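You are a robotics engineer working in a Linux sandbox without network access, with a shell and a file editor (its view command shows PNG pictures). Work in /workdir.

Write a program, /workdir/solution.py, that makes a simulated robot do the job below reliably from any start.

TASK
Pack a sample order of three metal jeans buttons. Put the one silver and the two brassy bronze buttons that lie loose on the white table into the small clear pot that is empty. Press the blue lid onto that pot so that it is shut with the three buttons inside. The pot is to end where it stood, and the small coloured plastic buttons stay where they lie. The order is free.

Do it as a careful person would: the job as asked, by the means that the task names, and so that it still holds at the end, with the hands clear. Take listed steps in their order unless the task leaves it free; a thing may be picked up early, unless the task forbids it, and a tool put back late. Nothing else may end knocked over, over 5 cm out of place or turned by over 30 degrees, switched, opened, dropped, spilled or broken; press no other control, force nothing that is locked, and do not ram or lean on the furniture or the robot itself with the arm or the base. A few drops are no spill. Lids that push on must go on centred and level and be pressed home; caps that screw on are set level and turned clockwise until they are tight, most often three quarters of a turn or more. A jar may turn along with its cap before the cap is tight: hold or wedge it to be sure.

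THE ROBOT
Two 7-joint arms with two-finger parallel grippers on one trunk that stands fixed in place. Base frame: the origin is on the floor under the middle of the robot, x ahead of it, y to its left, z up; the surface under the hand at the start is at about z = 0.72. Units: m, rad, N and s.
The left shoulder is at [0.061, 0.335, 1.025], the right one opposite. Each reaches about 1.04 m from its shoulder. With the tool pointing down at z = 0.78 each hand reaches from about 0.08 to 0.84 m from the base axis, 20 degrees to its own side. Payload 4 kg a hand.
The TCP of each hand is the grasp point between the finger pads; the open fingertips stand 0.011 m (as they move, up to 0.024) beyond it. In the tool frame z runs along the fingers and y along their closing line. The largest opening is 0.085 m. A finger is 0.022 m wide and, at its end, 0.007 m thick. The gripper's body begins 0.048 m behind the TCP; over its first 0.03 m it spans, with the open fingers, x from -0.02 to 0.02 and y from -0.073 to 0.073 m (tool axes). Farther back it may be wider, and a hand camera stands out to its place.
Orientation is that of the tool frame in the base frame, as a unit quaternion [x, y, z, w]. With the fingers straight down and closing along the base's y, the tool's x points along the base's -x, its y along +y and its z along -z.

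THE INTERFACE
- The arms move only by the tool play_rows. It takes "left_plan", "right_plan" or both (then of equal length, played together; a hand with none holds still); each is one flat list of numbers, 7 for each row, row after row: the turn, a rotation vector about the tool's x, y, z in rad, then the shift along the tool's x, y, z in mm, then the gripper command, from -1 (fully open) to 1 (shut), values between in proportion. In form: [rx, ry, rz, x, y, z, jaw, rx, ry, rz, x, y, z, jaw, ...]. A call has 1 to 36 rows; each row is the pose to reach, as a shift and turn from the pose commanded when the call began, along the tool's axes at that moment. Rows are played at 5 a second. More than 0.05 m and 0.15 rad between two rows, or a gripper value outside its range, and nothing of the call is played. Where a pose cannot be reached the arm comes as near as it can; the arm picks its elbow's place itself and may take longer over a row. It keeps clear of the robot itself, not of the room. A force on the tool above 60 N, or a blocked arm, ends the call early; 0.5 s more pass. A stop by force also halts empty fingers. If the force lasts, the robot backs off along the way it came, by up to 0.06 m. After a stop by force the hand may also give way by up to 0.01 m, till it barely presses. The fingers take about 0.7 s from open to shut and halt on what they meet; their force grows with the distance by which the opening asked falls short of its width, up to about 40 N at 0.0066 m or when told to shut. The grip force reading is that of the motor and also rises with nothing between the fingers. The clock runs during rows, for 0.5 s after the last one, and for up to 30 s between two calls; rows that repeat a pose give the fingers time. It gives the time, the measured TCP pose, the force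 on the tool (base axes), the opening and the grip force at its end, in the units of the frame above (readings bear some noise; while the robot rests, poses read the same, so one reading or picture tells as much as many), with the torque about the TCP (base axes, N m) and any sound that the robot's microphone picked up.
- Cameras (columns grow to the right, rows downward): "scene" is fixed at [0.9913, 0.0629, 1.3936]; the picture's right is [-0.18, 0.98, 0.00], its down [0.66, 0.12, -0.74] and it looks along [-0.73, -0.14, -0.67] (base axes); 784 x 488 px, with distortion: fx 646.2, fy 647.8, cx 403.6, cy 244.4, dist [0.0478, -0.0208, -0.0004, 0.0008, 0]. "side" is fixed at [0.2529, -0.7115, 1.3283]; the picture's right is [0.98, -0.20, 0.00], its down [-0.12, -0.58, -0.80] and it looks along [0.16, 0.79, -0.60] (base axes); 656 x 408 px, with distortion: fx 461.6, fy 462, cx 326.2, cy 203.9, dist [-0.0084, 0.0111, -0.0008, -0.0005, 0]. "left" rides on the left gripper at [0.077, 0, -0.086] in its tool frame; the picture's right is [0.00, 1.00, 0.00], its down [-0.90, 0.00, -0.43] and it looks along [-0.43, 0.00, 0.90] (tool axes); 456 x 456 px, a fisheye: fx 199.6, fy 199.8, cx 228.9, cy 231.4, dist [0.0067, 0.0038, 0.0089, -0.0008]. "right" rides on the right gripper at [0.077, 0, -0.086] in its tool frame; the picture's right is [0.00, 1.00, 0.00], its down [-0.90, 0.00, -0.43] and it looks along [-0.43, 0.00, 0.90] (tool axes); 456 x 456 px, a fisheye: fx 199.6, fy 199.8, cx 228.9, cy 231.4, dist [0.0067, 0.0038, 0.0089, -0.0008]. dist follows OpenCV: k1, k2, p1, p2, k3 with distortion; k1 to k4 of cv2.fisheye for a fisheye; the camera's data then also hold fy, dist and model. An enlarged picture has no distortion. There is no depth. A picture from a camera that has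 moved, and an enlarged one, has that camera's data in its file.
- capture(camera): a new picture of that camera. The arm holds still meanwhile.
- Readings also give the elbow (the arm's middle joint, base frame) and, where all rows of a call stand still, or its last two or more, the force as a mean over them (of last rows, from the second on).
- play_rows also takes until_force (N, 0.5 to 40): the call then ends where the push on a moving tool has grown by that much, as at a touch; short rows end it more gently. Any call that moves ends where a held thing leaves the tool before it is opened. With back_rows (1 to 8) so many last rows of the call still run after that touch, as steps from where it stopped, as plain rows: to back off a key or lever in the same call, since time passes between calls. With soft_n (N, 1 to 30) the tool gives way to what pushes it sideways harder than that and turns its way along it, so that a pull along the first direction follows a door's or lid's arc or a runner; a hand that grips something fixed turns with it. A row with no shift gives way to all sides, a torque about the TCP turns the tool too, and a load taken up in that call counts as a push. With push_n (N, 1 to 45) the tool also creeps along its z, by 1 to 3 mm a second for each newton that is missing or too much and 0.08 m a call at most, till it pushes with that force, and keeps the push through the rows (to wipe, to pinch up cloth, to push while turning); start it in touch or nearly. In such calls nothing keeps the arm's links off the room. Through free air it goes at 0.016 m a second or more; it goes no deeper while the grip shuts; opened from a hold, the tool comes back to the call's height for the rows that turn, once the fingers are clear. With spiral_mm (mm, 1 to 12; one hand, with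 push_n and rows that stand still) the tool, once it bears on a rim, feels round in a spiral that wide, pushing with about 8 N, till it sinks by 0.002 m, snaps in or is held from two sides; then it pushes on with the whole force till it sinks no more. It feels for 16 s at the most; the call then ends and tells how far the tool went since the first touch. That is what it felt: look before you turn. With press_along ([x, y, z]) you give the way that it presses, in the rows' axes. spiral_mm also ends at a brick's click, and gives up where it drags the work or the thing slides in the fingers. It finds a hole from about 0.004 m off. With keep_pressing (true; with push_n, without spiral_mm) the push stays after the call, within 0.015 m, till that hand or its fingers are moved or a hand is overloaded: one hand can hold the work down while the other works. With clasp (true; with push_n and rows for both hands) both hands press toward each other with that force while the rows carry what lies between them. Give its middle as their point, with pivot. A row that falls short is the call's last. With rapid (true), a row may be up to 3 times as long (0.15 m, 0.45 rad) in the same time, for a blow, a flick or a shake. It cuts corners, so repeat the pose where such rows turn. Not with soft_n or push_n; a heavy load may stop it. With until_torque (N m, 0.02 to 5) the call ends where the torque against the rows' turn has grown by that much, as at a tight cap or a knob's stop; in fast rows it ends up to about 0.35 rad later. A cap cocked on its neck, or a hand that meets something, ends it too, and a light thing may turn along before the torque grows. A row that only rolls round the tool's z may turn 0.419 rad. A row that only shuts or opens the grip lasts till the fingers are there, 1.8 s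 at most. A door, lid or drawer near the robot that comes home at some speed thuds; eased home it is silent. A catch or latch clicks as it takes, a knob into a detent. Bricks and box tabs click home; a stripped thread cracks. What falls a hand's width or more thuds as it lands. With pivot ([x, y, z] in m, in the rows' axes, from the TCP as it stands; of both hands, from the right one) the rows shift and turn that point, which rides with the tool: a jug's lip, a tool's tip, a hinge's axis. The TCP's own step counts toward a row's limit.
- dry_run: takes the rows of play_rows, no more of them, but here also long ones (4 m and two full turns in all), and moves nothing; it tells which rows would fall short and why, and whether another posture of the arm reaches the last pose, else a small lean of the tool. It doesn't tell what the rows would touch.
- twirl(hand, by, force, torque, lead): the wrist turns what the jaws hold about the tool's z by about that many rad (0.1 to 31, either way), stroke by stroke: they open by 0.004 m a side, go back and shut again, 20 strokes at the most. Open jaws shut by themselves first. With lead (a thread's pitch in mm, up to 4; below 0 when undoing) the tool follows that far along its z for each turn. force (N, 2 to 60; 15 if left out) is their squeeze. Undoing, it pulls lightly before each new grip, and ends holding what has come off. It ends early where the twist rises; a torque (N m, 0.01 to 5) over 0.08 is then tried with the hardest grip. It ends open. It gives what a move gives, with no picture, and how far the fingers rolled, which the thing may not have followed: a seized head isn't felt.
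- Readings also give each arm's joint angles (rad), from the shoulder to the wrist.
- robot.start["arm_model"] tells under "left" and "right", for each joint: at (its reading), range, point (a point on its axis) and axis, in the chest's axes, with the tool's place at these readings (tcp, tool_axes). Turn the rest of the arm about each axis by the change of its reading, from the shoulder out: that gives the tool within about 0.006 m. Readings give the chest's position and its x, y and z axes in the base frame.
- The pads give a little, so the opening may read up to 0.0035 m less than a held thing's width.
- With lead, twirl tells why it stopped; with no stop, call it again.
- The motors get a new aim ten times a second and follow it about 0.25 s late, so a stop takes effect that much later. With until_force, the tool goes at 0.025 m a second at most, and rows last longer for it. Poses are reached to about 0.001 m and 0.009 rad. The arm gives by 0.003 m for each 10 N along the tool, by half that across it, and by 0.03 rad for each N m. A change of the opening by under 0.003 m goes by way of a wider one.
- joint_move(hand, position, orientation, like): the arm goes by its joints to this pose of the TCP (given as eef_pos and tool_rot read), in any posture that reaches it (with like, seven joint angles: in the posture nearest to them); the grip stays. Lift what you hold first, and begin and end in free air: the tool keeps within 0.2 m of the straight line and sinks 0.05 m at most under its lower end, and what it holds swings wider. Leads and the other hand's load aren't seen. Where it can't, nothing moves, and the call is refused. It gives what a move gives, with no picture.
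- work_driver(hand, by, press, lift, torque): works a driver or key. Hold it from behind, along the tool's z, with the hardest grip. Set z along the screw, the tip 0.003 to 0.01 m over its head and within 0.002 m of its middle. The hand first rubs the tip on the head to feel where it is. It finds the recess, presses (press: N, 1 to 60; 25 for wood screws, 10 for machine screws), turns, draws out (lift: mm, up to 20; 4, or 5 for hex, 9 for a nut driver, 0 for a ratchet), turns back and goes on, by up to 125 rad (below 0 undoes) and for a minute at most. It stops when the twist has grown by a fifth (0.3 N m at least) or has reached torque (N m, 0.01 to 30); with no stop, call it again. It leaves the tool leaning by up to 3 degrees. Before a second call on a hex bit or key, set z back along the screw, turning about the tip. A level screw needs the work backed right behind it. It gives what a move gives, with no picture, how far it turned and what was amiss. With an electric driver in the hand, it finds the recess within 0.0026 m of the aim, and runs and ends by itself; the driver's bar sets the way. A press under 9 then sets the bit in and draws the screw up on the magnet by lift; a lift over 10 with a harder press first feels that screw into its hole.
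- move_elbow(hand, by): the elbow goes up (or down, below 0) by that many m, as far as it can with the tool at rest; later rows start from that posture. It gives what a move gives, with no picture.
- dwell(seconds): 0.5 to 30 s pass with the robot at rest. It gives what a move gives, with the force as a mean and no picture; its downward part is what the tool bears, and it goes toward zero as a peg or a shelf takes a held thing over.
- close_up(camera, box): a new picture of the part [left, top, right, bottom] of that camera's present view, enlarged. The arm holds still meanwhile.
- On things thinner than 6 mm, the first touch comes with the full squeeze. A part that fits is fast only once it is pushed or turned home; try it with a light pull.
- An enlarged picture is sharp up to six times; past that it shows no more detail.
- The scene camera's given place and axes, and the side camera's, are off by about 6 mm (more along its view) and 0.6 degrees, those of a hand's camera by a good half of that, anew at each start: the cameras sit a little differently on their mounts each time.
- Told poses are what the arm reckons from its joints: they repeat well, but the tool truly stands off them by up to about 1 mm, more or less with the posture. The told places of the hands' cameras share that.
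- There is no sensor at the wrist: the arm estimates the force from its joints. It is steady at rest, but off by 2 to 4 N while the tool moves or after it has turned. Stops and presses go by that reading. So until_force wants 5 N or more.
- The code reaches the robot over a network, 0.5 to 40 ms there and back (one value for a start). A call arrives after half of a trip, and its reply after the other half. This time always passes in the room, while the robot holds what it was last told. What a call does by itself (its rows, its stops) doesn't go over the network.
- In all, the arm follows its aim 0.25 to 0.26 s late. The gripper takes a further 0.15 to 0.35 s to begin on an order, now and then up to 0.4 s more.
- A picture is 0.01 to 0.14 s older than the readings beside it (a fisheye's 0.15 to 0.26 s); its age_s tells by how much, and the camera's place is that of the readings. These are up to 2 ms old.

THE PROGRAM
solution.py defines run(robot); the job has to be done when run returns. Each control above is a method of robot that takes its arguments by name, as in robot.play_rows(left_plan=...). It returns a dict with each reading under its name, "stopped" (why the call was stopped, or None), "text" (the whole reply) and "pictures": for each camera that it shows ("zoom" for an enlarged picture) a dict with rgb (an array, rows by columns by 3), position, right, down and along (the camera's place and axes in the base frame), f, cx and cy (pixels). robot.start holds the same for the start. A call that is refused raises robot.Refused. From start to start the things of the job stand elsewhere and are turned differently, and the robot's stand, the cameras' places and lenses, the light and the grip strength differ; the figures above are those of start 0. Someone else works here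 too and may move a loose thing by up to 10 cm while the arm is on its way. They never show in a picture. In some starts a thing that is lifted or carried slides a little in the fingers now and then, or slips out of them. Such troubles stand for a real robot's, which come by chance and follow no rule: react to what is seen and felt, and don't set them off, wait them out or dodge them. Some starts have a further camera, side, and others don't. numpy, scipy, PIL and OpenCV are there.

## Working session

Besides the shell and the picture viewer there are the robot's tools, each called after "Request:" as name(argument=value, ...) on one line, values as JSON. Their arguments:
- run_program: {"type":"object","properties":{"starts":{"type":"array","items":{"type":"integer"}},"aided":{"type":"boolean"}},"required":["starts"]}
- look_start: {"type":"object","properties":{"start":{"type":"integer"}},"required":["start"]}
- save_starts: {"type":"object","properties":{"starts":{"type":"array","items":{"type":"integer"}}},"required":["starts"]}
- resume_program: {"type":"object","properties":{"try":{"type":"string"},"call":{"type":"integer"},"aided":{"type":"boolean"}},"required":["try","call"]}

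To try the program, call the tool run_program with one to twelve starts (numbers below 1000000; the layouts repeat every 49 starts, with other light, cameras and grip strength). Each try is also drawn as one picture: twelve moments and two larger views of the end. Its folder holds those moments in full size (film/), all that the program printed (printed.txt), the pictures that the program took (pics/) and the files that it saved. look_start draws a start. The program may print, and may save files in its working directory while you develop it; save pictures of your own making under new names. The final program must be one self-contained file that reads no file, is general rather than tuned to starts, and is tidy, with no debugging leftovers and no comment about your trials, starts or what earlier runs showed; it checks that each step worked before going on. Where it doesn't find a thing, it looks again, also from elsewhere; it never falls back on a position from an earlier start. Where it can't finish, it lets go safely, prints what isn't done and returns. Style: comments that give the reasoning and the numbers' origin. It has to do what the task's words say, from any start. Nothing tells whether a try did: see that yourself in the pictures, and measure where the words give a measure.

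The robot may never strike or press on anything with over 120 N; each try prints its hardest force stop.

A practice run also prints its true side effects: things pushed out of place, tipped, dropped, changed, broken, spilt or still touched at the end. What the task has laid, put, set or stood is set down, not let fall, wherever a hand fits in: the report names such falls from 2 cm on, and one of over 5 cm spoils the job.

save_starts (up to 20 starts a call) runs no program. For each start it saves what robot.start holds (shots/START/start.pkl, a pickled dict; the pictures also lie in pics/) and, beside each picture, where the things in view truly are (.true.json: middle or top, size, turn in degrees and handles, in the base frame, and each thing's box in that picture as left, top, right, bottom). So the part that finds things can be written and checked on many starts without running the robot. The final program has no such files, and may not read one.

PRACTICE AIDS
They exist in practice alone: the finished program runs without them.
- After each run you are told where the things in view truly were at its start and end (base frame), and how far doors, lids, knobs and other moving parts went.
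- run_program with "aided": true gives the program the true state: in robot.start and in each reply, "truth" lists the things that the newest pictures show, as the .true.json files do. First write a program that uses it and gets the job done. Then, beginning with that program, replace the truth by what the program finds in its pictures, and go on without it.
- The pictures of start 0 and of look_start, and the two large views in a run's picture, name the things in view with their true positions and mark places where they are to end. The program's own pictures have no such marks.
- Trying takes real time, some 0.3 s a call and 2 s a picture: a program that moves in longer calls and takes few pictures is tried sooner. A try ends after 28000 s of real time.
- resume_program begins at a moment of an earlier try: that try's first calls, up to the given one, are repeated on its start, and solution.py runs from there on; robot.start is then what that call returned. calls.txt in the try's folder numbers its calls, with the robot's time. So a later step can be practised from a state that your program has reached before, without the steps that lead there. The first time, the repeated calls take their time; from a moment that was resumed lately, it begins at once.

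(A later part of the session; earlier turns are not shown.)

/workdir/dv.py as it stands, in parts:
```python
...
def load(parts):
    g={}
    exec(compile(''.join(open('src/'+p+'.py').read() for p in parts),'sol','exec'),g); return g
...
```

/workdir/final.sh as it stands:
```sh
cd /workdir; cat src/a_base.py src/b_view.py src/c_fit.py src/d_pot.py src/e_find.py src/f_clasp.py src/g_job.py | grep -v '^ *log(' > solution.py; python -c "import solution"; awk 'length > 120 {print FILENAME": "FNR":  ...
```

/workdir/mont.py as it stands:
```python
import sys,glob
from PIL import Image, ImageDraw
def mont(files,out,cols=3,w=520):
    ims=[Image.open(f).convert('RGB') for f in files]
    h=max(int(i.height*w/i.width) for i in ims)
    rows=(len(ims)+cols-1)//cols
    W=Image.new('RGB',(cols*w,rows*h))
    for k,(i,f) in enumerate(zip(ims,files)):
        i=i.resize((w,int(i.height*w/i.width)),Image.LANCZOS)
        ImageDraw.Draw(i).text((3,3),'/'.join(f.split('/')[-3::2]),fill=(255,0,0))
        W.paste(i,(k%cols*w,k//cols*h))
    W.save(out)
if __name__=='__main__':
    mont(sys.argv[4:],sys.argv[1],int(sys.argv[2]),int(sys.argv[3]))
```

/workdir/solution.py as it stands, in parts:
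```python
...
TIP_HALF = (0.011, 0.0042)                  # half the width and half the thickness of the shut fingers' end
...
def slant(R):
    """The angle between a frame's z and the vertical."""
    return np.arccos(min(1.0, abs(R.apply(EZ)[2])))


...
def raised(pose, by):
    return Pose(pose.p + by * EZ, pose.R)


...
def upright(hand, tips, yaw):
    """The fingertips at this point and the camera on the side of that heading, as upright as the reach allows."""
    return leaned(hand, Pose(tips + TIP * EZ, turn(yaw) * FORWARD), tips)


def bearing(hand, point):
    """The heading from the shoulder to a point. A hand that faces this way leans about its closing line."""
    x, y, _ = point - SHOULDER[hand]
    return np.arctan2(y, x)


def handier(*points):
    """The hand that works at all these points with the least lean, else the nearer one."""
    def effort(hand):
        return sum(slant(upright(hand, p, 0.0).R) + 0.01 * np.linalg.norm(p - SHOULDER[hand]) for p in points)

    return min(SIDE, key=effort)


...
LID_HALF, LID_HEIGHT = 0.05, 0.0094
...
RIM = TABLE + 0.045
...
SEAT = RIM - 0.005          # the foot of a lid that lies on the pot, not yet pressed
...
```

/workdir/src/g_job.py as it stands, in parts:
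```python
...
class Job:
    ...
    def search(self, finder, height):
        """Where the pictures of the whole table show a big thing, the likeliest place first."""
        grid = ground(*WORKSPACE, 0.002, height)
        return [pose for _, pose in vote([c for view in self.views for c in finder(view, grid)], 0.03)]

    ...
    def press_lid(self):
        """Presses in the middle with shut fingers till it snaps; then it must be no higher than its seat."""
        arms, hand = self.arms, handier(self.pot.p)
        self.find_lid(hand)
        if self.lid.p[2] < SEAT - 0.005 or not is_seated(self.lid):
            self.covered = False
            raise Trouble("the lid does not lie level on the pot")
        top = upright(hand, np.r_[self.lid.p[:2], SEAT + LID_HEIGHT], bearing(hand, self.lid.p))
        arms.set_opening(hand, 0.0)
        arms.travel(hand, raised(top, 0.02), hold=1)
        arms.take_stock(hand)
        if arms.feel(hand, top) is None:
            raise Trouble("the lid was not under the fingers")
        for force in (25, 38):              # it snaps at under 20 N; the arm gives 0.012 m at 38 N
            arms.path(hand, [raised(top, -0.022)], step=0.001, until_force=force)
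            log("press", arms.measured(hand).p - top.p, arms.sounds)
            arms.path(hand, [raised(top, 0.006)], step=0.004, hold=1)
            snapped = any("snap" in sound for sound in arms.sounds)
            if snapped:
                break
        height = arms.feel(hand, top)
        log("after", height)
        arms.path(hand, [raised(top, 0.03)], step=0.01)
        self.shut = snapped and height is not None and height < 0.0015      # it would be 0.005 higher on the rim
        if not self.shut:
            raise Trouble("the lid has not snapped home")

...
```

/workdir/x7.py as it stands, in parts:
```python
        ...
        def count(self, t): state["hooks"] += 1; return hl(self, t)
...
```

View /workdir/runs/041_start36/film.png

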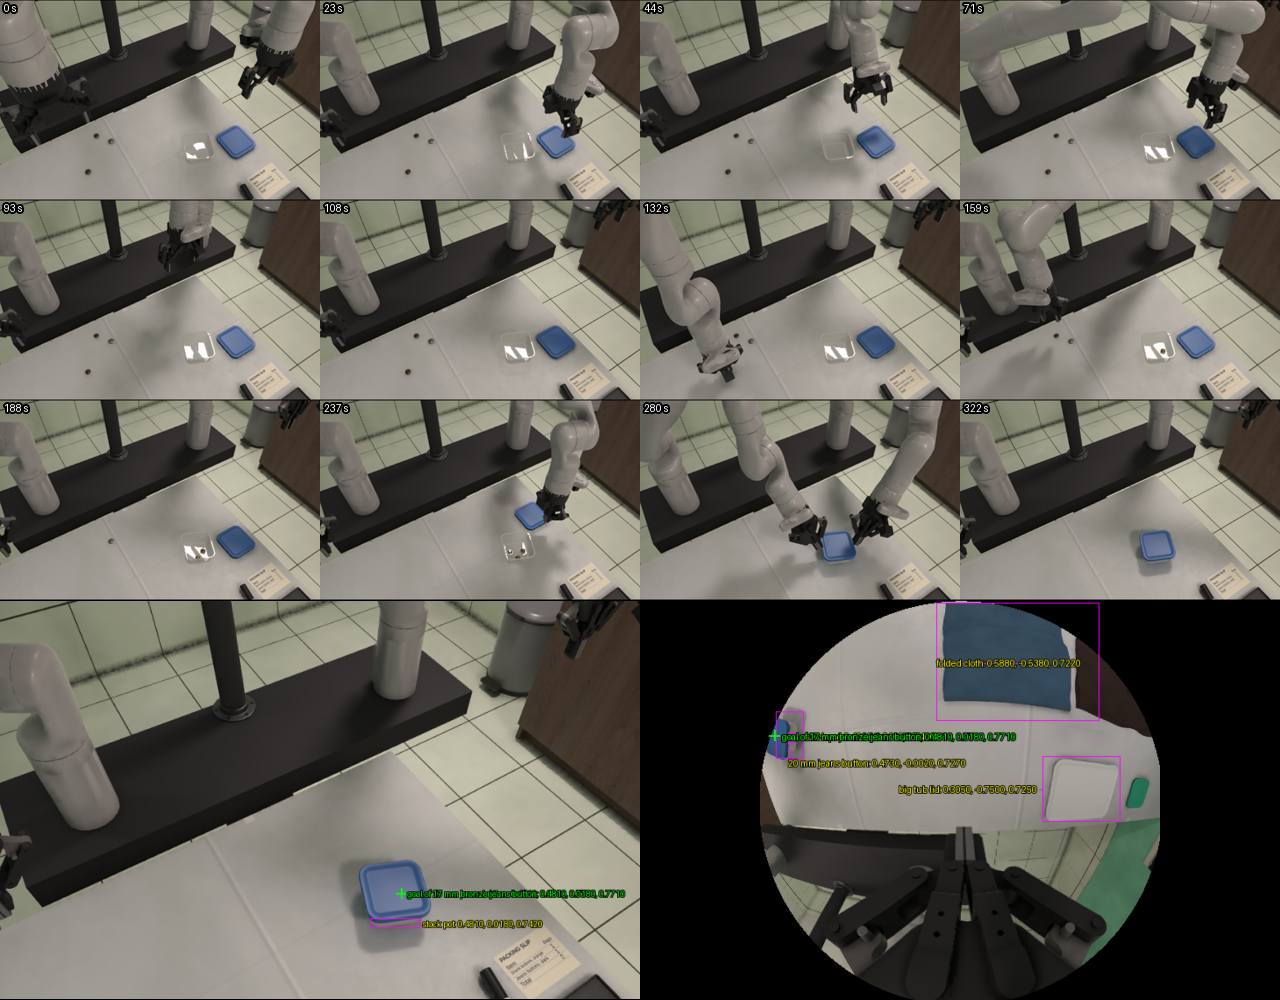

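```bash
cd /workdir && python mont.py v/a.png 4 380 runs/041_start36/pics/{197,198,199,200,204,205,206,207}_zoom.png && python mont.py v/b.png 4 400 $(for s in 30 31 32 33 34 35 36 37 38 39 40 41; do ls runs/041_start$s/film/11_*; done) && python mont.py v/c.png 4 330 $(for s in 30 31 32 33 34 35 36 37 38 39 40 41; do ls runs/041_start$s/pics/*zoom.png | tail -1; done)
```

```text
(no output)
```

View /workdir/v/a.png

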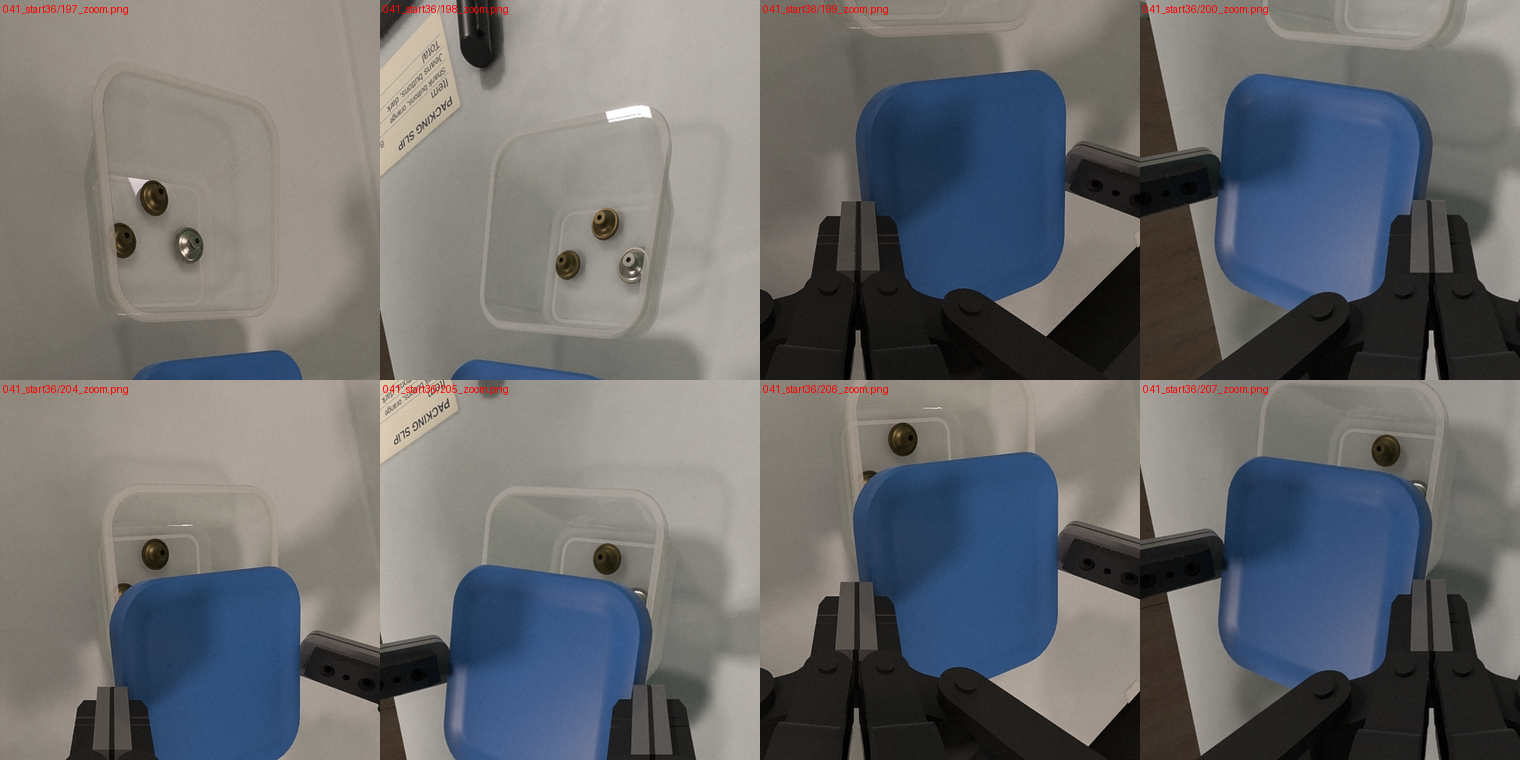

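View /workdir/v/b.png

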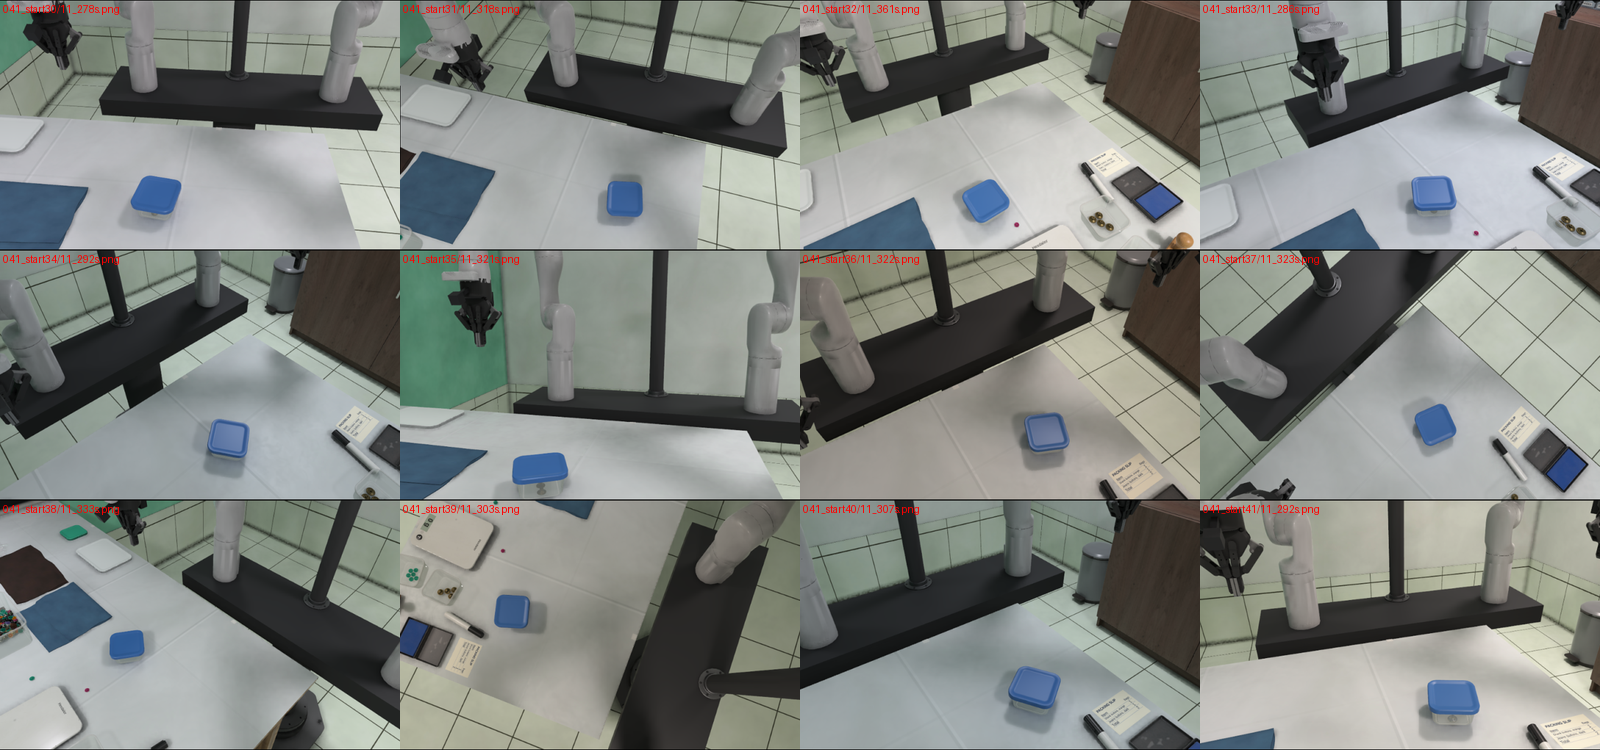

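Request:
run_program(starts=[42,43,44,45,46,47,48])

```text
start 42: the program ran to its end; ended at 984 s after 672 calls; force stops 0; side effects: none; picture: runs/042_start42/film.png
truly, at the start (base frame, m): 20 mm jeans button middle [0.491, 0.055, 0.724], turned 77.0 degrees; stock pot middle [0.795, -0.065, 0.742], turned 34.0 degrees; 17 mm bronze jeans button middle [0.41, -0.046, 0.724], turned -66.0 degrees; 17 mm bronze jeans button middle [0.649, -0.232, 0.724], turned 11.0 degrees; pot lid middle [0.72, 0.25, 0.725], turned 90.0 degrees; marker cap middle [0.865, 0.16, 0.73], turned 80.0 degrees
truly, at the end (base frame, m): 20 mm jeans button middle [0.818, -0.063, 0.727], turned 86.0 degrees; stock pot middle [0.789, -0.069, 0.742], turned 27.0 degrees; 17 mm bronze jeans button middle [0.761, -0.077, 0.727], turned -32.0 degrees; 17 mm bronze jeans button middle [0.794, -0.072, 0.727], turned 26.0 degrees; big tub lid middle [0.505, -0.65, 0.725], turned 90.0 degrees
Setback: the lid has not snapped home
Setback: the lid has not snapped home
Setback: the lid has not snapped home
Setback: the lid has not snapped home
Setback: the lid has not snapped home
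Setback: the lid has not snapped home
Setback: the lid has not snapped home
Setback: the lid has not snapped home
Setback: the lid has not snapped home
Setback: the lid has not snapped home
Setback: the lid has not snapped home
Setback: the lid has not snapped home
Setback: the lid has not snapped home
Setback: the lid has not snapped home
Setback: the lid has not snapped home
Setback: the lid has not snapped home
Setback: the lid has not snapped home
Setback: the lid has not snapped home
Setback: the lid has not snapped home
Setback: the lid has not snapped home
Not done: the three buttons are in the pot, but the lid is not pressed onto it.

start 43: the program ran to its end; ended at 292 s after 197 calls; force stops 0; side effects: none; picture: runs/042_start43/film.png
truly, at the start (base frame, m): 20 mm jeans button middle [0.293, -0.04, 0.724], turned 20.0 degrees; stock pot middle [0.614, -0.231, 0.742], turned -155.0 degrees; 17 mm bronze jeans button middle [0.388, -0.284, 0.724], turned 124.0 degrees; 17 mm bronze jeans button middle [0.42, 0.045, 0.724], turned -15.0 degrees; pot lid middle [0.57, 0.15, 0.725], turned 90.0 degrees; folded cloth middle [0.638, -0.538, 0.722], its own corners [[0.762, -0.656, 0.721], [0.762, -0.413, 0.721], [0.696, -0.412, 0.722], [0.687, -0.664, 0.721]], 61% lying open; marker cap middle [0.715, 0.06, 0.73], turned 80.0 degrees; packing slip middle [0.72, 0.145, 0.72], its own corners [[0.757, 0.093, 0.72], [0.757, 0.197, 0.72], [0.683, 0.197, 0.72], [0.683, 0.093, 0.72]], 100% lying open; 17 mm jeans button middle [0.78, -0.569, 0.73], turned 29.0 degrees; 14 mm shank button middle [0.786, -0.556, 0.727], turned -129.0 degrees; 14 mm shank button middle [0.775, -0.587, 0.73], turned -75.0 degrees; marker pen middle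 [0.764, 0.053, 0.729], turned 80.0 degrees; 13 mm shank button middle [0.75, -0.21, 0.723], turned 140.0 degrees
truly, at the end (base frame, m): 20 mm jeans button middle [0.617, -0.228, 0.727], turned 26.0 degrees; stock pot middle [0.615, -0.231, 0.742], turned -154.0 degrees; 17 mm bronze jeans button middle [0.635, -0.221, 0.727], turned 148.0 degrees; 17 mm bronze jeans button middle [0.594, -0.241, 0.727], turned 25.0 degrees; folded cloth middle [0.638, -0.538, 0.722], its own corners [[0.762, -0.656, 0.721], [0.762, -0.413, 0.721], [0.696, -0.412, 0.722], [0.687, -0.664, 0.721]], 61% lying open; pot lid middle [0.615, -0.231, 0.764], turned 116.0 degrees; big tub lid middle [0.355, -0.75, 0.725], turned 90.0 degrees
Done: the three buttons are in the pot, the lid has snapped shut, and the pot is 1 mm from where it stood.

start 44: the program ran to its end; ended at 287 s after 197 calls; force stops 0; side effects: none; picture: runs/042_start44/film.png
truly, at the start (base frame, m): 20 mm jeans button middle [0.43, -0.054, 0.724], turned -154.0 degrees; stock pot middle [0.624, -0.13, 0.742], turned 138.0 degrees; 17 mm bronze jeans button middle [0.413, -0.105, 0.724], turned 106.0 degrees; 17 mm bronze jeans button middle [0.364, 0.082, 0.724], turned -131.0 degrees; pot lid middle [0.52, 0.2, 0.725], turned 90.0 degrees; marker cap middle [0.665, 0.11, 0.73], turned 80.0 degrees; packing slip middle [0.67, 0.195, 0.72], its own corners [[0.707, 0.143, 0.72], [0.707, 0.247, 0.72], [0.633, 0.247, 0.72], [0.633, 0.143, 0.72]], 100% lying open; marker pen middle [0.714, 0.103, 0.729], turned 80.0 degrees; 20 mm bronze jeans button middle [0.787, 0.036, 0.727], turned -98.0 degrees; folded cloth middle [0.588, -0.488, 0.722], its own corners [[0.712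, -0.606, 0.721], [0.712, -0.363, 0.721], [0.646, -0.362, 0.722], [0.637, -0.614, 0.721]], 61% lying open; 20 mm bronze jeans button middle [0.787, 0.014, 0.727], turned -150.0 degrees; sorting pot middle [0.805, 0.025, 0.742], turned 84.0 degrees; 20 mm bronze jeans button middle [0.805, 0.025, 0.727], turned 104.0 degrees; ink pad middle [0.8, 0.195, 0.728], turned 90.0 degrees; 13 mm shank button middle [0.7, -0.16, 0.723], turned 140.0 degrees; 20 mm bronze jeans button middle [0.823, 0.036, 0.727], turned 12.0 degrees
truly, at the end (base frame, m): 20 mm jeans button middle [0.611, -0.145, 0.727], turned -107.0 degrees; stock pot middle [0.625, -0.13, 0.742], turned 137.0 degrees; 17 mm bronze jeans button middle [0.625, -0.129, 0.727], turned 169.0 degrees; 17 mm bronze jeans button middle [0.64, -0.113, 0.727], turned -72.0 degrees; folded cloth middle [0.588, -0.488, 0.722], its own corners [[0.712, -0.606, 0.721], [0.712, -0.363, 0.721], [0.646, -0.362, 0.722], [0.637, -0.614, 0.721]], 61% lying open; big tub lid middle [0.305, -0.7, 0.725], turned 90.0 degrees
Done: the three buttons are in the pot, the lid has snapped shut, and the pot is 1 mm from where it stood.

start 45: the program ran to its end; ended at 287 s after 196 calls; force stops 0; side effects: none; picture: runs/042_start45/film.png
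truly, at the start (base frame, m): 20 mm jeans button middle [0.447, -0.206, 0.724], turned -179.0 degrees; stock pot middle [0.611, -0.129, 0.742], turned 16.0 degrees; 17 mm bronze jeans button middle [0.361, -0.218, 0.724], turned -59.0 degrees; 17 mm bronze jeans button middle [0.365, -0.033, 0.724], turned -177.0 degrees; pot lid middle [0.52, 0.2, 0.725], turned 90.0 degrees; marker cap middle [0.665, 0.11, 0.73], turned 80.0 degrees; folded cloth middle [0.588, -0.488, 0.722], its own corners [[0.712, -0.606, 0.721], [0.712, -0.363, 0.721], [0.646, -0.362, 0.722], [0.637, -0.614, 0.721]], 61% lying open; packing slip middle [0.67, 0.195, 0.72], its own corners [[0.707, 0.143, 0.72], [0.707, 0.247, 0.72], [0.633, 0.247, 0.72], [0.633, 0.143, 0.72]], 100% lying open; marker pen middle [0.714, 0.103, 0.729], turned 80.0 degrees
truly, at the end (base frame, m): 20 mm jeans button middle [0.588, -0.137, 0.727], turned -162.0 degrees; stock pot middle [0.61, -0.129, 0.742], turned 17.0 degrees; 17 mm bronze jeans button middle [0.632, -0.123, 0.727], turned -42.0 degrees; 17 mm bronze jeans button middle [0.61, -0.129, 0.727], turned -161.0 degrees; folded cloth middle [0.588, -0.488, 0.722], its own corners [[0.712, -0.606, 0.721], [0.712, -0.363, 0.721], [0.646, -0.362, 0.722], [0.637, -0.614, 0.721]], 61% lying open; big tub lid middle [0.305, -0.7, 0.725], turned 90.0 degrees
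Done: the three buttons are in the pot, the lid has snapped shut, and the pot is 2 mm from where it stood.

start 46: the program ran to its end; ended at 337 s after 227 calls; force stops 0; side effects: none; picture: runs/042_start46/film.png
truly, at the start (base frame, m): 20 mm jeans button middle [0.298, -0.081, 0.724], turned -176.0 degrees; stock pot middle [0.523, -0.145, 0.742], turned -128.0 degrees; 17 mm bronze jeans button middle [0.375, 0.144, 0.724], turned 23.0 degrees; 17 mm bronze jeans button middle [0.422, -0.098, 0.724], turned -129.0 degrees; pot lid middle [0.52, 0.2, 0.725], turned 90.0 degrees; marker cap middle [0.665, 0.11, 0.73], turned 80.0 degrees; packing slip middle [0.67, 0.195, 0.72], its own corners [[0.707, 0.143, 0.72], [0.707, 0.247, 0.72], [0.633, 0.247, 0.72], [0.633, 0.143, 0.72]], 100% lying open; marker pen middle [0.714, 0.103, 0.729], turned 80.0 degrees; 13 mm shank button middle [0.7, -0.16, 0.723], turned 140.0 degrees
truly, at the end (base frame, m): 20 mm jeans button middle [0.539, -0.128, 0.727], turned -132.0 degrees; stock pot middle [0.523, -0.145, 0.742], turned -134.0 degrees; 17 mm bronze jeans button middle [0.539, -0.159, 0.727], turned -22.0 degrees; 17 mm bronze jeans button middle [0.507, -0.161, 0.727], turned -73.0 degrees; folded cloth middle [0.587, -0.488, 0.722], its own corners [[0.712, -0.606, 0.721], [0.712, -0.363, 0.721], [0.646, -0.362, 0.722], [0.636, -0.614, 0.721]], 61% lying open; big tub lid middle [0.305, -0.7, 0.725], turned 90.0 degrees; pot lid middle [0.523, -0.145, 0.764], turned 47.0 degrees
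Setback: stopped in row 12 (right hand): the held thing left the tool; the commanded pose is now the measured one
Done: the three buttons are in the pot, the lid has snapped shut, and the pot is 0 mm from where it stood.

start 47: the program ran to its end; ended at 290 s after 197 calls; force stops 0; side effects: none; picture: runs/042_start47/film.png
truly, at the start (base frame, m): 20 mm jeans button middle [0.261, -0.237, 0.724], turned 113.0 degrees; stock pot middle [0.642, -0.11, 0.742], turned 140.0 degrees; 17 mm bronze jeans button middle [0.28, -0.041, 0.724], turned -103.0 degrees; 17 mm bronze jeans button middle [0.244, -0.105, 0.724], turned 148.0 degrees; pot lid middle [0.52, 0.1, 0.725], turned 90.0 degrees; packing slip middle [0.67, 0.095, 0.72], its own corners [[0.707, 0.043, 0.72], [0.707, 0.147, 0.72], [0.633, 0.147, 0.72], [0.633, 0.043, 0.72]], 100% lying open; marker cap middle [0.665, 0.01, 0.73], turned 80.0 degrees; 13 mm shank button middle [0.7, -0.26, 0.723], turned 140.0 degrees
truly, at the end (base frame, m): 20 mm jeans button middle [0.642, -0.11, 0.727], turned 138.0 degrees; stock pot middle [0.641, -0.111, 0.742], turned 140.0 degrees; 17 mm bronze jeans button middle [0.628, -0.127, 0.727], turned -70.0 degrees; 17 mm bronze jeans button middle [0.655, -0.094, 0.727], turned -161.0 degrees; folded cloth middle [0.588, -0.588, 0.722], its own corners [[0.712, -0.706, 0.721], [0.712, -0.463, 0.721], [0.646, -0.462, 0.722], [0.637, -0.714, 0.721]], 61% lying open; big tub lid middle [0.305, -0.8, 0.725], turned 90.0 degrees
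Done: the three buttons are in the pot, the lid has snapped shut, and the pot is 1 mm from where it stood.

start 48: the program ran to its end; ended at 283 s after 196 calls; force stops 0; side effects: none; picture: runs/042_start48/film.png
truly, at the start (base frame, m): 20 mm jeans button middle [0.406, -0.085, 0.724], turned 107.0 degrees; stock pot middle [0.598, -0.113, 0.742], turned 95.0 degrees; 17 mm bronze jeans button middle [0.36, -0.349, 0.724], turned 25.0 degrees; 17 mm bronze jeans button middle [0.445, -0.383, 0.724], turned 111.0 degrees; pot lid middle [0.52, 0.1, 0.725], turned 90.0 degrees; marker cap middle [0.665, 0.01, 0.73], turned 80.0 degrees; packing slip middle [0.67, 0.095, 0.72], its own corners [[0.707, 0.043, 0.72], [0.707, 0.147, 0.72], [0.633, 0.147, 0.72], [0.633, 0.043, 0.72]], 100% lying open; marker pen middle [0.714, 0.003, 0.729], turned 80.0 degrees; 13 mm shank button middle [0.7, -0.26, 0.723], turned 140.0 degrees; folded cloth middle [0.588, -0.588, 0.722], its own corners [[0.712, -0.706, 0.721], [0.712, -0.463, 0.721], [0.646, -0.462, 0.722], [0.637, -0.714, 0.721]], 61% lying open; 20 mm bronze jeans button middle [0.787, -0.064, 0.727], turned -98.0 degrees; 20 mm bronze jeans button middle [0.787, -0.086, 0.727], turned -150.0 degrees
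truly, at the end (base frame, m): 20 mm jeans button middle [0.596, -0.113, 0.727], turned 124.0 degrees; stock pot middle [0.596, -0.114, 0.742], turned 94.0 degrees; 17 mm bronze jeans button middle [0.618, -0.113, 0.727], turned 29.0 degrees; 17 mm bronze jeans button middle [0.573, -0.116, 0.727], turned 126.0 degrees; folded cloth middle [0.588, -0.588, 0.722], its own corners [[0.712, -0.706, 0.721], [0.712, -0.463, 0.721], [0.646, -0.462, 0.722], [0.637, -0.714, 0.721]], 61% lying open; big tub lid middle [0.305, -0.8, 0.725], turned 90.0 degrees
Done: the three buttons are in the pot, the lid has snapped shut, and the pot is 1 mm from where it stood.
```

```bash
cd /workdir; sed -n 150,260p runs/042_start42/calls.txt | tr '\n' ';' ; ls runs/042_start42/pics | grep png | sed -n 55,100p | tr '\n' ' '
```

```text
150 224.4 s play_rows;151 230.2 s play_rows;152 230.2 s close_up;153 230.2 s close_up;154 230.2 s close_up;155 230.2 s close_up;156 231.7 s play_rows;157 233.6 s play_rows;158 233.6 s close_up;159 233.7 s close_up;160 233.7 s close_up;161 233.7 s close_up;162 235.0 s play_rows;163 236.7 s play_rows;164 244.1 s play_rows;165 244.1 s close_up;166 244.1 s close_up;167 246.9 s play_rows;168 249.0 s play_rows;169 250.3 s play_rows;170 251.8 s play_rows;171 256.1 s joint_move;172 256.1 s dry_run;173 259.4 s play_rows;174 259.4 s capture;175 260.6 s play_rows;176 260.6 s close_up;177 260.6 s dry_run;178 262.6 s play_rows;179 262.7 s close_up;180 262.7 s dry_run;181 265.2 s play_rows;182 265.2 s close_up;183 265.2 s dry_run;184 266.9 s play_rows;185 267.0 s close_up;186 267.2 s dry_run;187 269.3 s play_rows;188 270.6 s play_rows;189 272.7 s play_rows;190 279.7 s play_rows;191 280.8 s play_rows;192 281.5 s play_rows;193 283.7 s play_rows;194 285.0 s play_rows;195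 285.9 s play_rows;196 290.2 s joint_move;197 290.2 s dry_run;198 294.7 s play_rows;199 294.7 s capture;200 295.9 s play_rows;201 295.9 s close_up;202 295.9 s dry_run;203 298.0 s play_rows;204 298.0 s close_up;205 298.1 s dry_run;206 300.6 s play_rows;207 300.6 s close_up;208 300.6 s dry_run;209 302.3 s play_rows;210 302.3 s close_up;211 302.6 s dry_run;212 304.8 s play_rows;213 306.1 s play_rows;214 308.3 s play_rows;215 314.8 s play_rows;216 317.3 s play_rows;217 318.0 s play_rows;218 320.6 s play_rows;219 321.9 s play_rows;220 322.8 s play_rows;221 327.1 s joint_move;222 327.1 s dry_run;223 331.6 s play_rows;224 331.6 s capture;225 332.8 s play_rows;226 332.8 s close_up;227 332.9 s dry_run;228 334.8 s play_rows;229 334.8 s close_up;230 334.8 s dry_run;231 337.3 s play_rows;232 337.3 s close_up;233 337.4 s dry_run;234 339.1 s play_rows;235 339.1 s close_up;236 339.4 s dry_run;237 341.5 s play_rows;238 342.8 s play_rows;239 345.6 s play_rows;240 352.5 s play_rows;241 353.8 s play_rows;242 354.5 s play_rows;243 356.9 s play_rows;244 358.2 s play_rows;245 359.8 s play_rows;246 364.1 s joint_move;247 364.1 s dry_run;248 368.6 s play_rows;249 368.6 s capture;250 369.8 s play_rows;251 369.8 s close_up;252 369.8 s dry_run;253 371.8 s play_rows;254 371.8 s close_up;255 371.8 s dry_run;256 374.3 s play_rows;257 374.3 s close_up;258 374.3 s dry_run;259 376.1 s play_rows;260 376.1 s close_up;193_zoom.png 194_zoom.png 203_right.png 206_zoom.png 209_zoom.png 212_zoom.png 215_zoom.png 231_right.png 233_zoom.png 236_zoom.png 239_zoom.png 242_zoom.png 258_right.png 260_zoom.png 263_zoom.png 266_zoom.png 269_zoom.png 284_right.png 286_zoom.png 290_zoom.png 293_zoom.png 296_zoom.png 311_right.png 313_zoom.png 316_zoom.png 319_zoom.png 323_zoom.png 338_right.png 340_zoom.png 343_zoom.png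 346_zoom.png 349_zoom.png 364_right.png 366_zoom.png 369_zoom.png 372_zoom.png 375_zoom.png 391_right.png 393_zoom.png 396_zoom.png 399_zoom.png 402_zoom.png 417_right.png 419_zoom.png 422_zoom.png 425_zoom.png 
```

View /workdir/runs/042_start42/film.png

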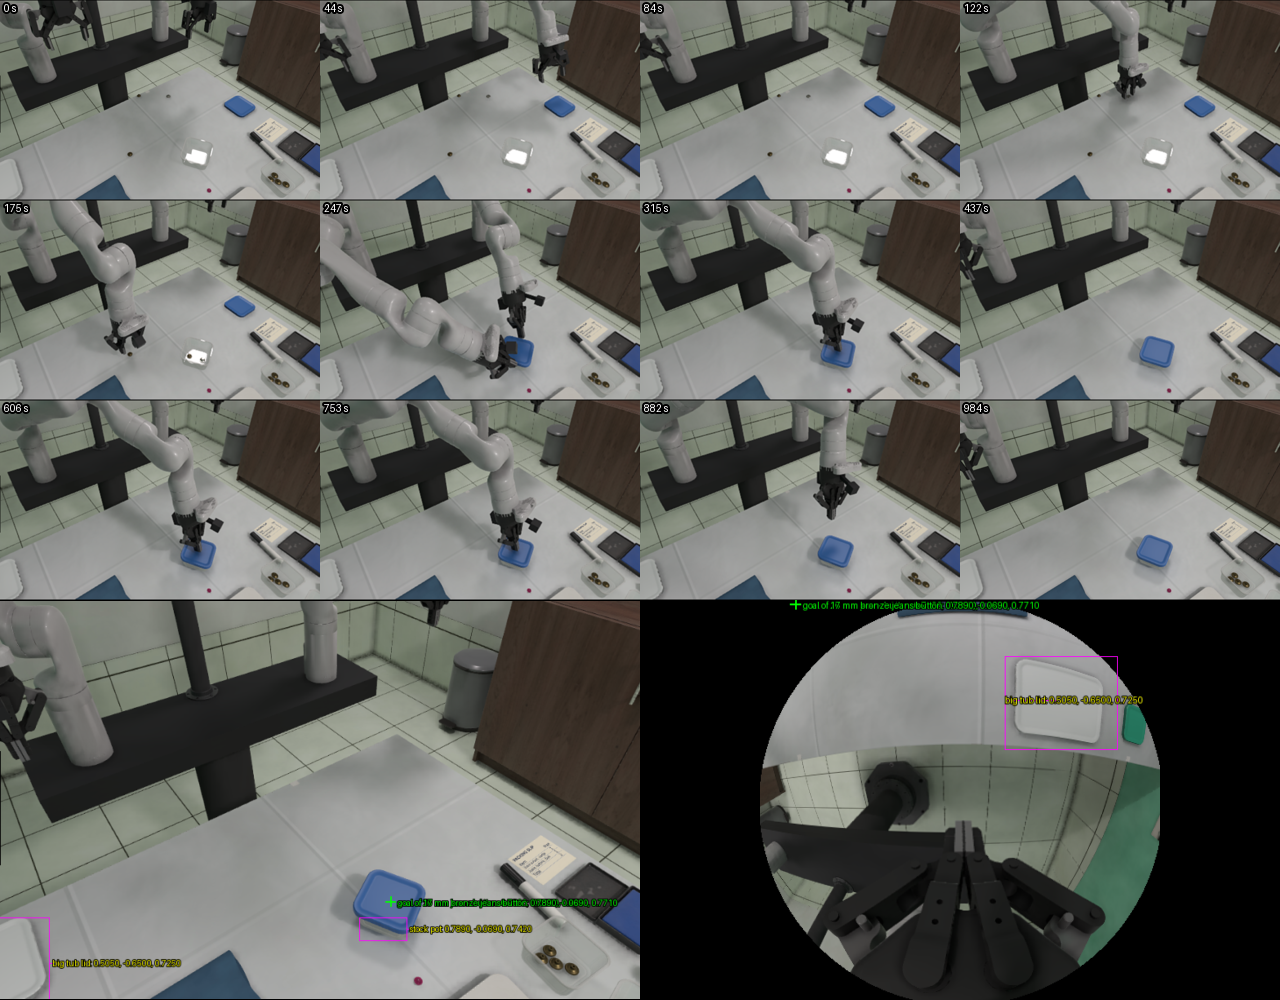

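```bash
cd /workdir && python - <<'E'
import glob,re,numpy as np
from solution import *
def corner(xy):
    p=np.r_[xy,SEAT+LID_HEIGHT]; h=handier(np.r_[xy,RIM]); top=upright(h,p,bearing(h,p))
    return round(np.degrees(slant(top.R))),round(1000*TIP_HALF[0]*np.sin(slant(top.R)),1)
rows=[]
for f in glob.glob('runs/03[569]_*/log.txt')+glob.glob('runs/040_*/log.txt'):
    t=open(f).read(); a=re.findall(r'^after (\S+)',t,re.M); l=re.findall(r'^loose lid \[\s*(\S+)\s+(\S+)',t,re.M)
    if a and l: rows.append((*corner(np.array(l[-1],float)),round(float(a[-1])*1000,1),f.split('/')[1]))
for r in sorted(rows): print(r)
print('42',corner(np.array([.795,-.065])),'32',corner(np.array([.77,-.203])))
E
for s in 42 32 43; do echo $s; awk '{print $1,$2,$4}' runs/04[12]_start$s/calls.txt | { if [ $s = 42 ]; then sed -n 187,197p; else tail -11; fi; } | tr '\n' ';'; echo; done
```

```text
(0, np.float64(0.0), -1.5, '036_start84243')
(0, np.float64(0.0), -1.3, '036_start47535')
(0, np.float64(0.0), -1.2, '035_start10')
(0, np.float64(0.0), -1.2, '035_start7')
(0, np.float64(0.0), -1.2, '036_start252806')
(0, np.float64(0.0), -1.2, '039_start20')
(0, np.float64(0.0), -1.2, '040_start12')
(0, np.float64(0.0), -1.2, '040_start7')
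(0, np.float64(0.0), -1.1, '036_start396878')
(0, np.float64(0.0), -1.1, '039_start27')
(0, np.float64(0.0), -1.0, '035_start14')
(0, np.float64(0.0), -1.0, '035_start16')
(0, np.float64(0.0), -1.0, '035_start19')
(0, np.float64(0.0), -1.0, '035_start28')
(0, np.float64(0.0), -1.0, '035_start4')
(0, np.float64(0.0), -1.0, '036_start852015')
(0, np.float64(0.0), -1.0, '040_start24')
(0, np.float64(0.0), -1.0, '040_start3')
(0, np.float64(0.0), -0.9, '035_start22')
(0, np.float64(0.0), -0.9, '036_start182738')
(0, np.float64(0.0), -0.9, '036_start400829')
(0, np.float64(0.0), -0.9, '036_start597918')
(0, np.float64(0.0), -0.9, '039_start69')
(0, np.float64(0.0), -0.8, '035_start8')
(0, np.float64(0.0), -0.7, '035_start18')
(0, np.float64(0.0), -0.7, '035_start25')
(0, np.float64(0.0), -0.7, '036_start754134')
(0, np.float64(0.0), -0.6, '036_start576633')
(0, np.float64(0.0), -0.5, '036_start748579')
(0, np.float64(0.0), -0.5, '039_start15')
(0, np.float64(0.0), -0.4, '035_start23')
(0, np.float64(0.0), -0.4, '036_start411110')
42 (16, np.float64(3.0)) 32 (6, np.float64(1.1))
42
187 269.3 play_rows;188 270.6 play_rows;189 272.7 play_rows;190 279.7 play_rows;191 280.8 play_rows;192 281.5 play_rows;193 283.7 play_rows;194 285.0 play_rows;195 285.9 play_rows;196 290.2 joint_move;197 290.2 dry_run;
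32
230 337.4 dry_run;231 339.4 play_rows;232 340.8 play_rows;233 343.2 play_rows;234 349.8 play_rows;235 350.9 play_rows;236 351.6 play_rows;237 354.1 play_rows;238 355.4 play_rows;239 356.3 play_rows;240 360.5 joint_move;
43
187 271.8 dry_run;188 273.9 play_rows;189 275.2 play_rows;190 277.7 play_rows;191 282.8 play_rows;192 284.1 play_rows;193 284.8 play_rows;194 286.9 play_rows;195 288.3 play_rows;196 289.4 play_rows;197 291.9 joint_move;
```

```bash
cd /workdir && python - <<'E'
p='src/g_job.py'; s=open(p).read()
old="""        top = upright(hand, np.r_[self.lid.p[:2], SEAT + LID_HEIGHT], bearing(hand, self.lid.p))
"""
new=old+"""        top = raised(top, TIP_HALF[0] * np.sin(slant(top.R)))   # leaning fingers meet the lid with their corner
"""
assert s.count(old)==1
open(p,'w').write(s.replace(old,new))
E
sh final.sh | grep -v 'unused\|undefined [hs] top'; diff final_041.py solution.py; cp solution.py final_043.py
python - <<'E'
import glob,re,json
tried={int(re.search(r'start(\d+)',d)[1]) for d in glob.glob('runs/*_start*')}
recent={int(re.search(r'start(\d+)',d)[1])%49 for d in glob.glob('runs/03[56]_start*')+glob.glob('runs/04[12]_start*')}
print('not recently run whole:',sorted(set(range(49))-recent))
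for s in range(30):
    for f in glob.glob(f'shots/{s}/**/*.true.json',recursive=True):
        t=json.load(open(f)); t=t if isinstance(t,list) else next(v for v in t.values() if isinstance(v,list))
        P=[x for x in t if x['name']=='stock pot']
        if P:
            m=P[0].get('middle')
            if m[0]>.66: print(s,m)
            break
print(sorted(t for t in tried if t>48))
E
```

```text
dups []
attrs missing set()
1411a1412
>         top = raised(top, TIP_HALF[0] * np.sin(slant(top.R)))   # leaning fingers meet the lid with their corner
not recently run whole: [2, 11, 13, 21, 26, 29]
Traceback (most recent call last):
  File "<stdin>", line 11, in <module>
TypeError: 'NoneType' object is not subscriptable
```

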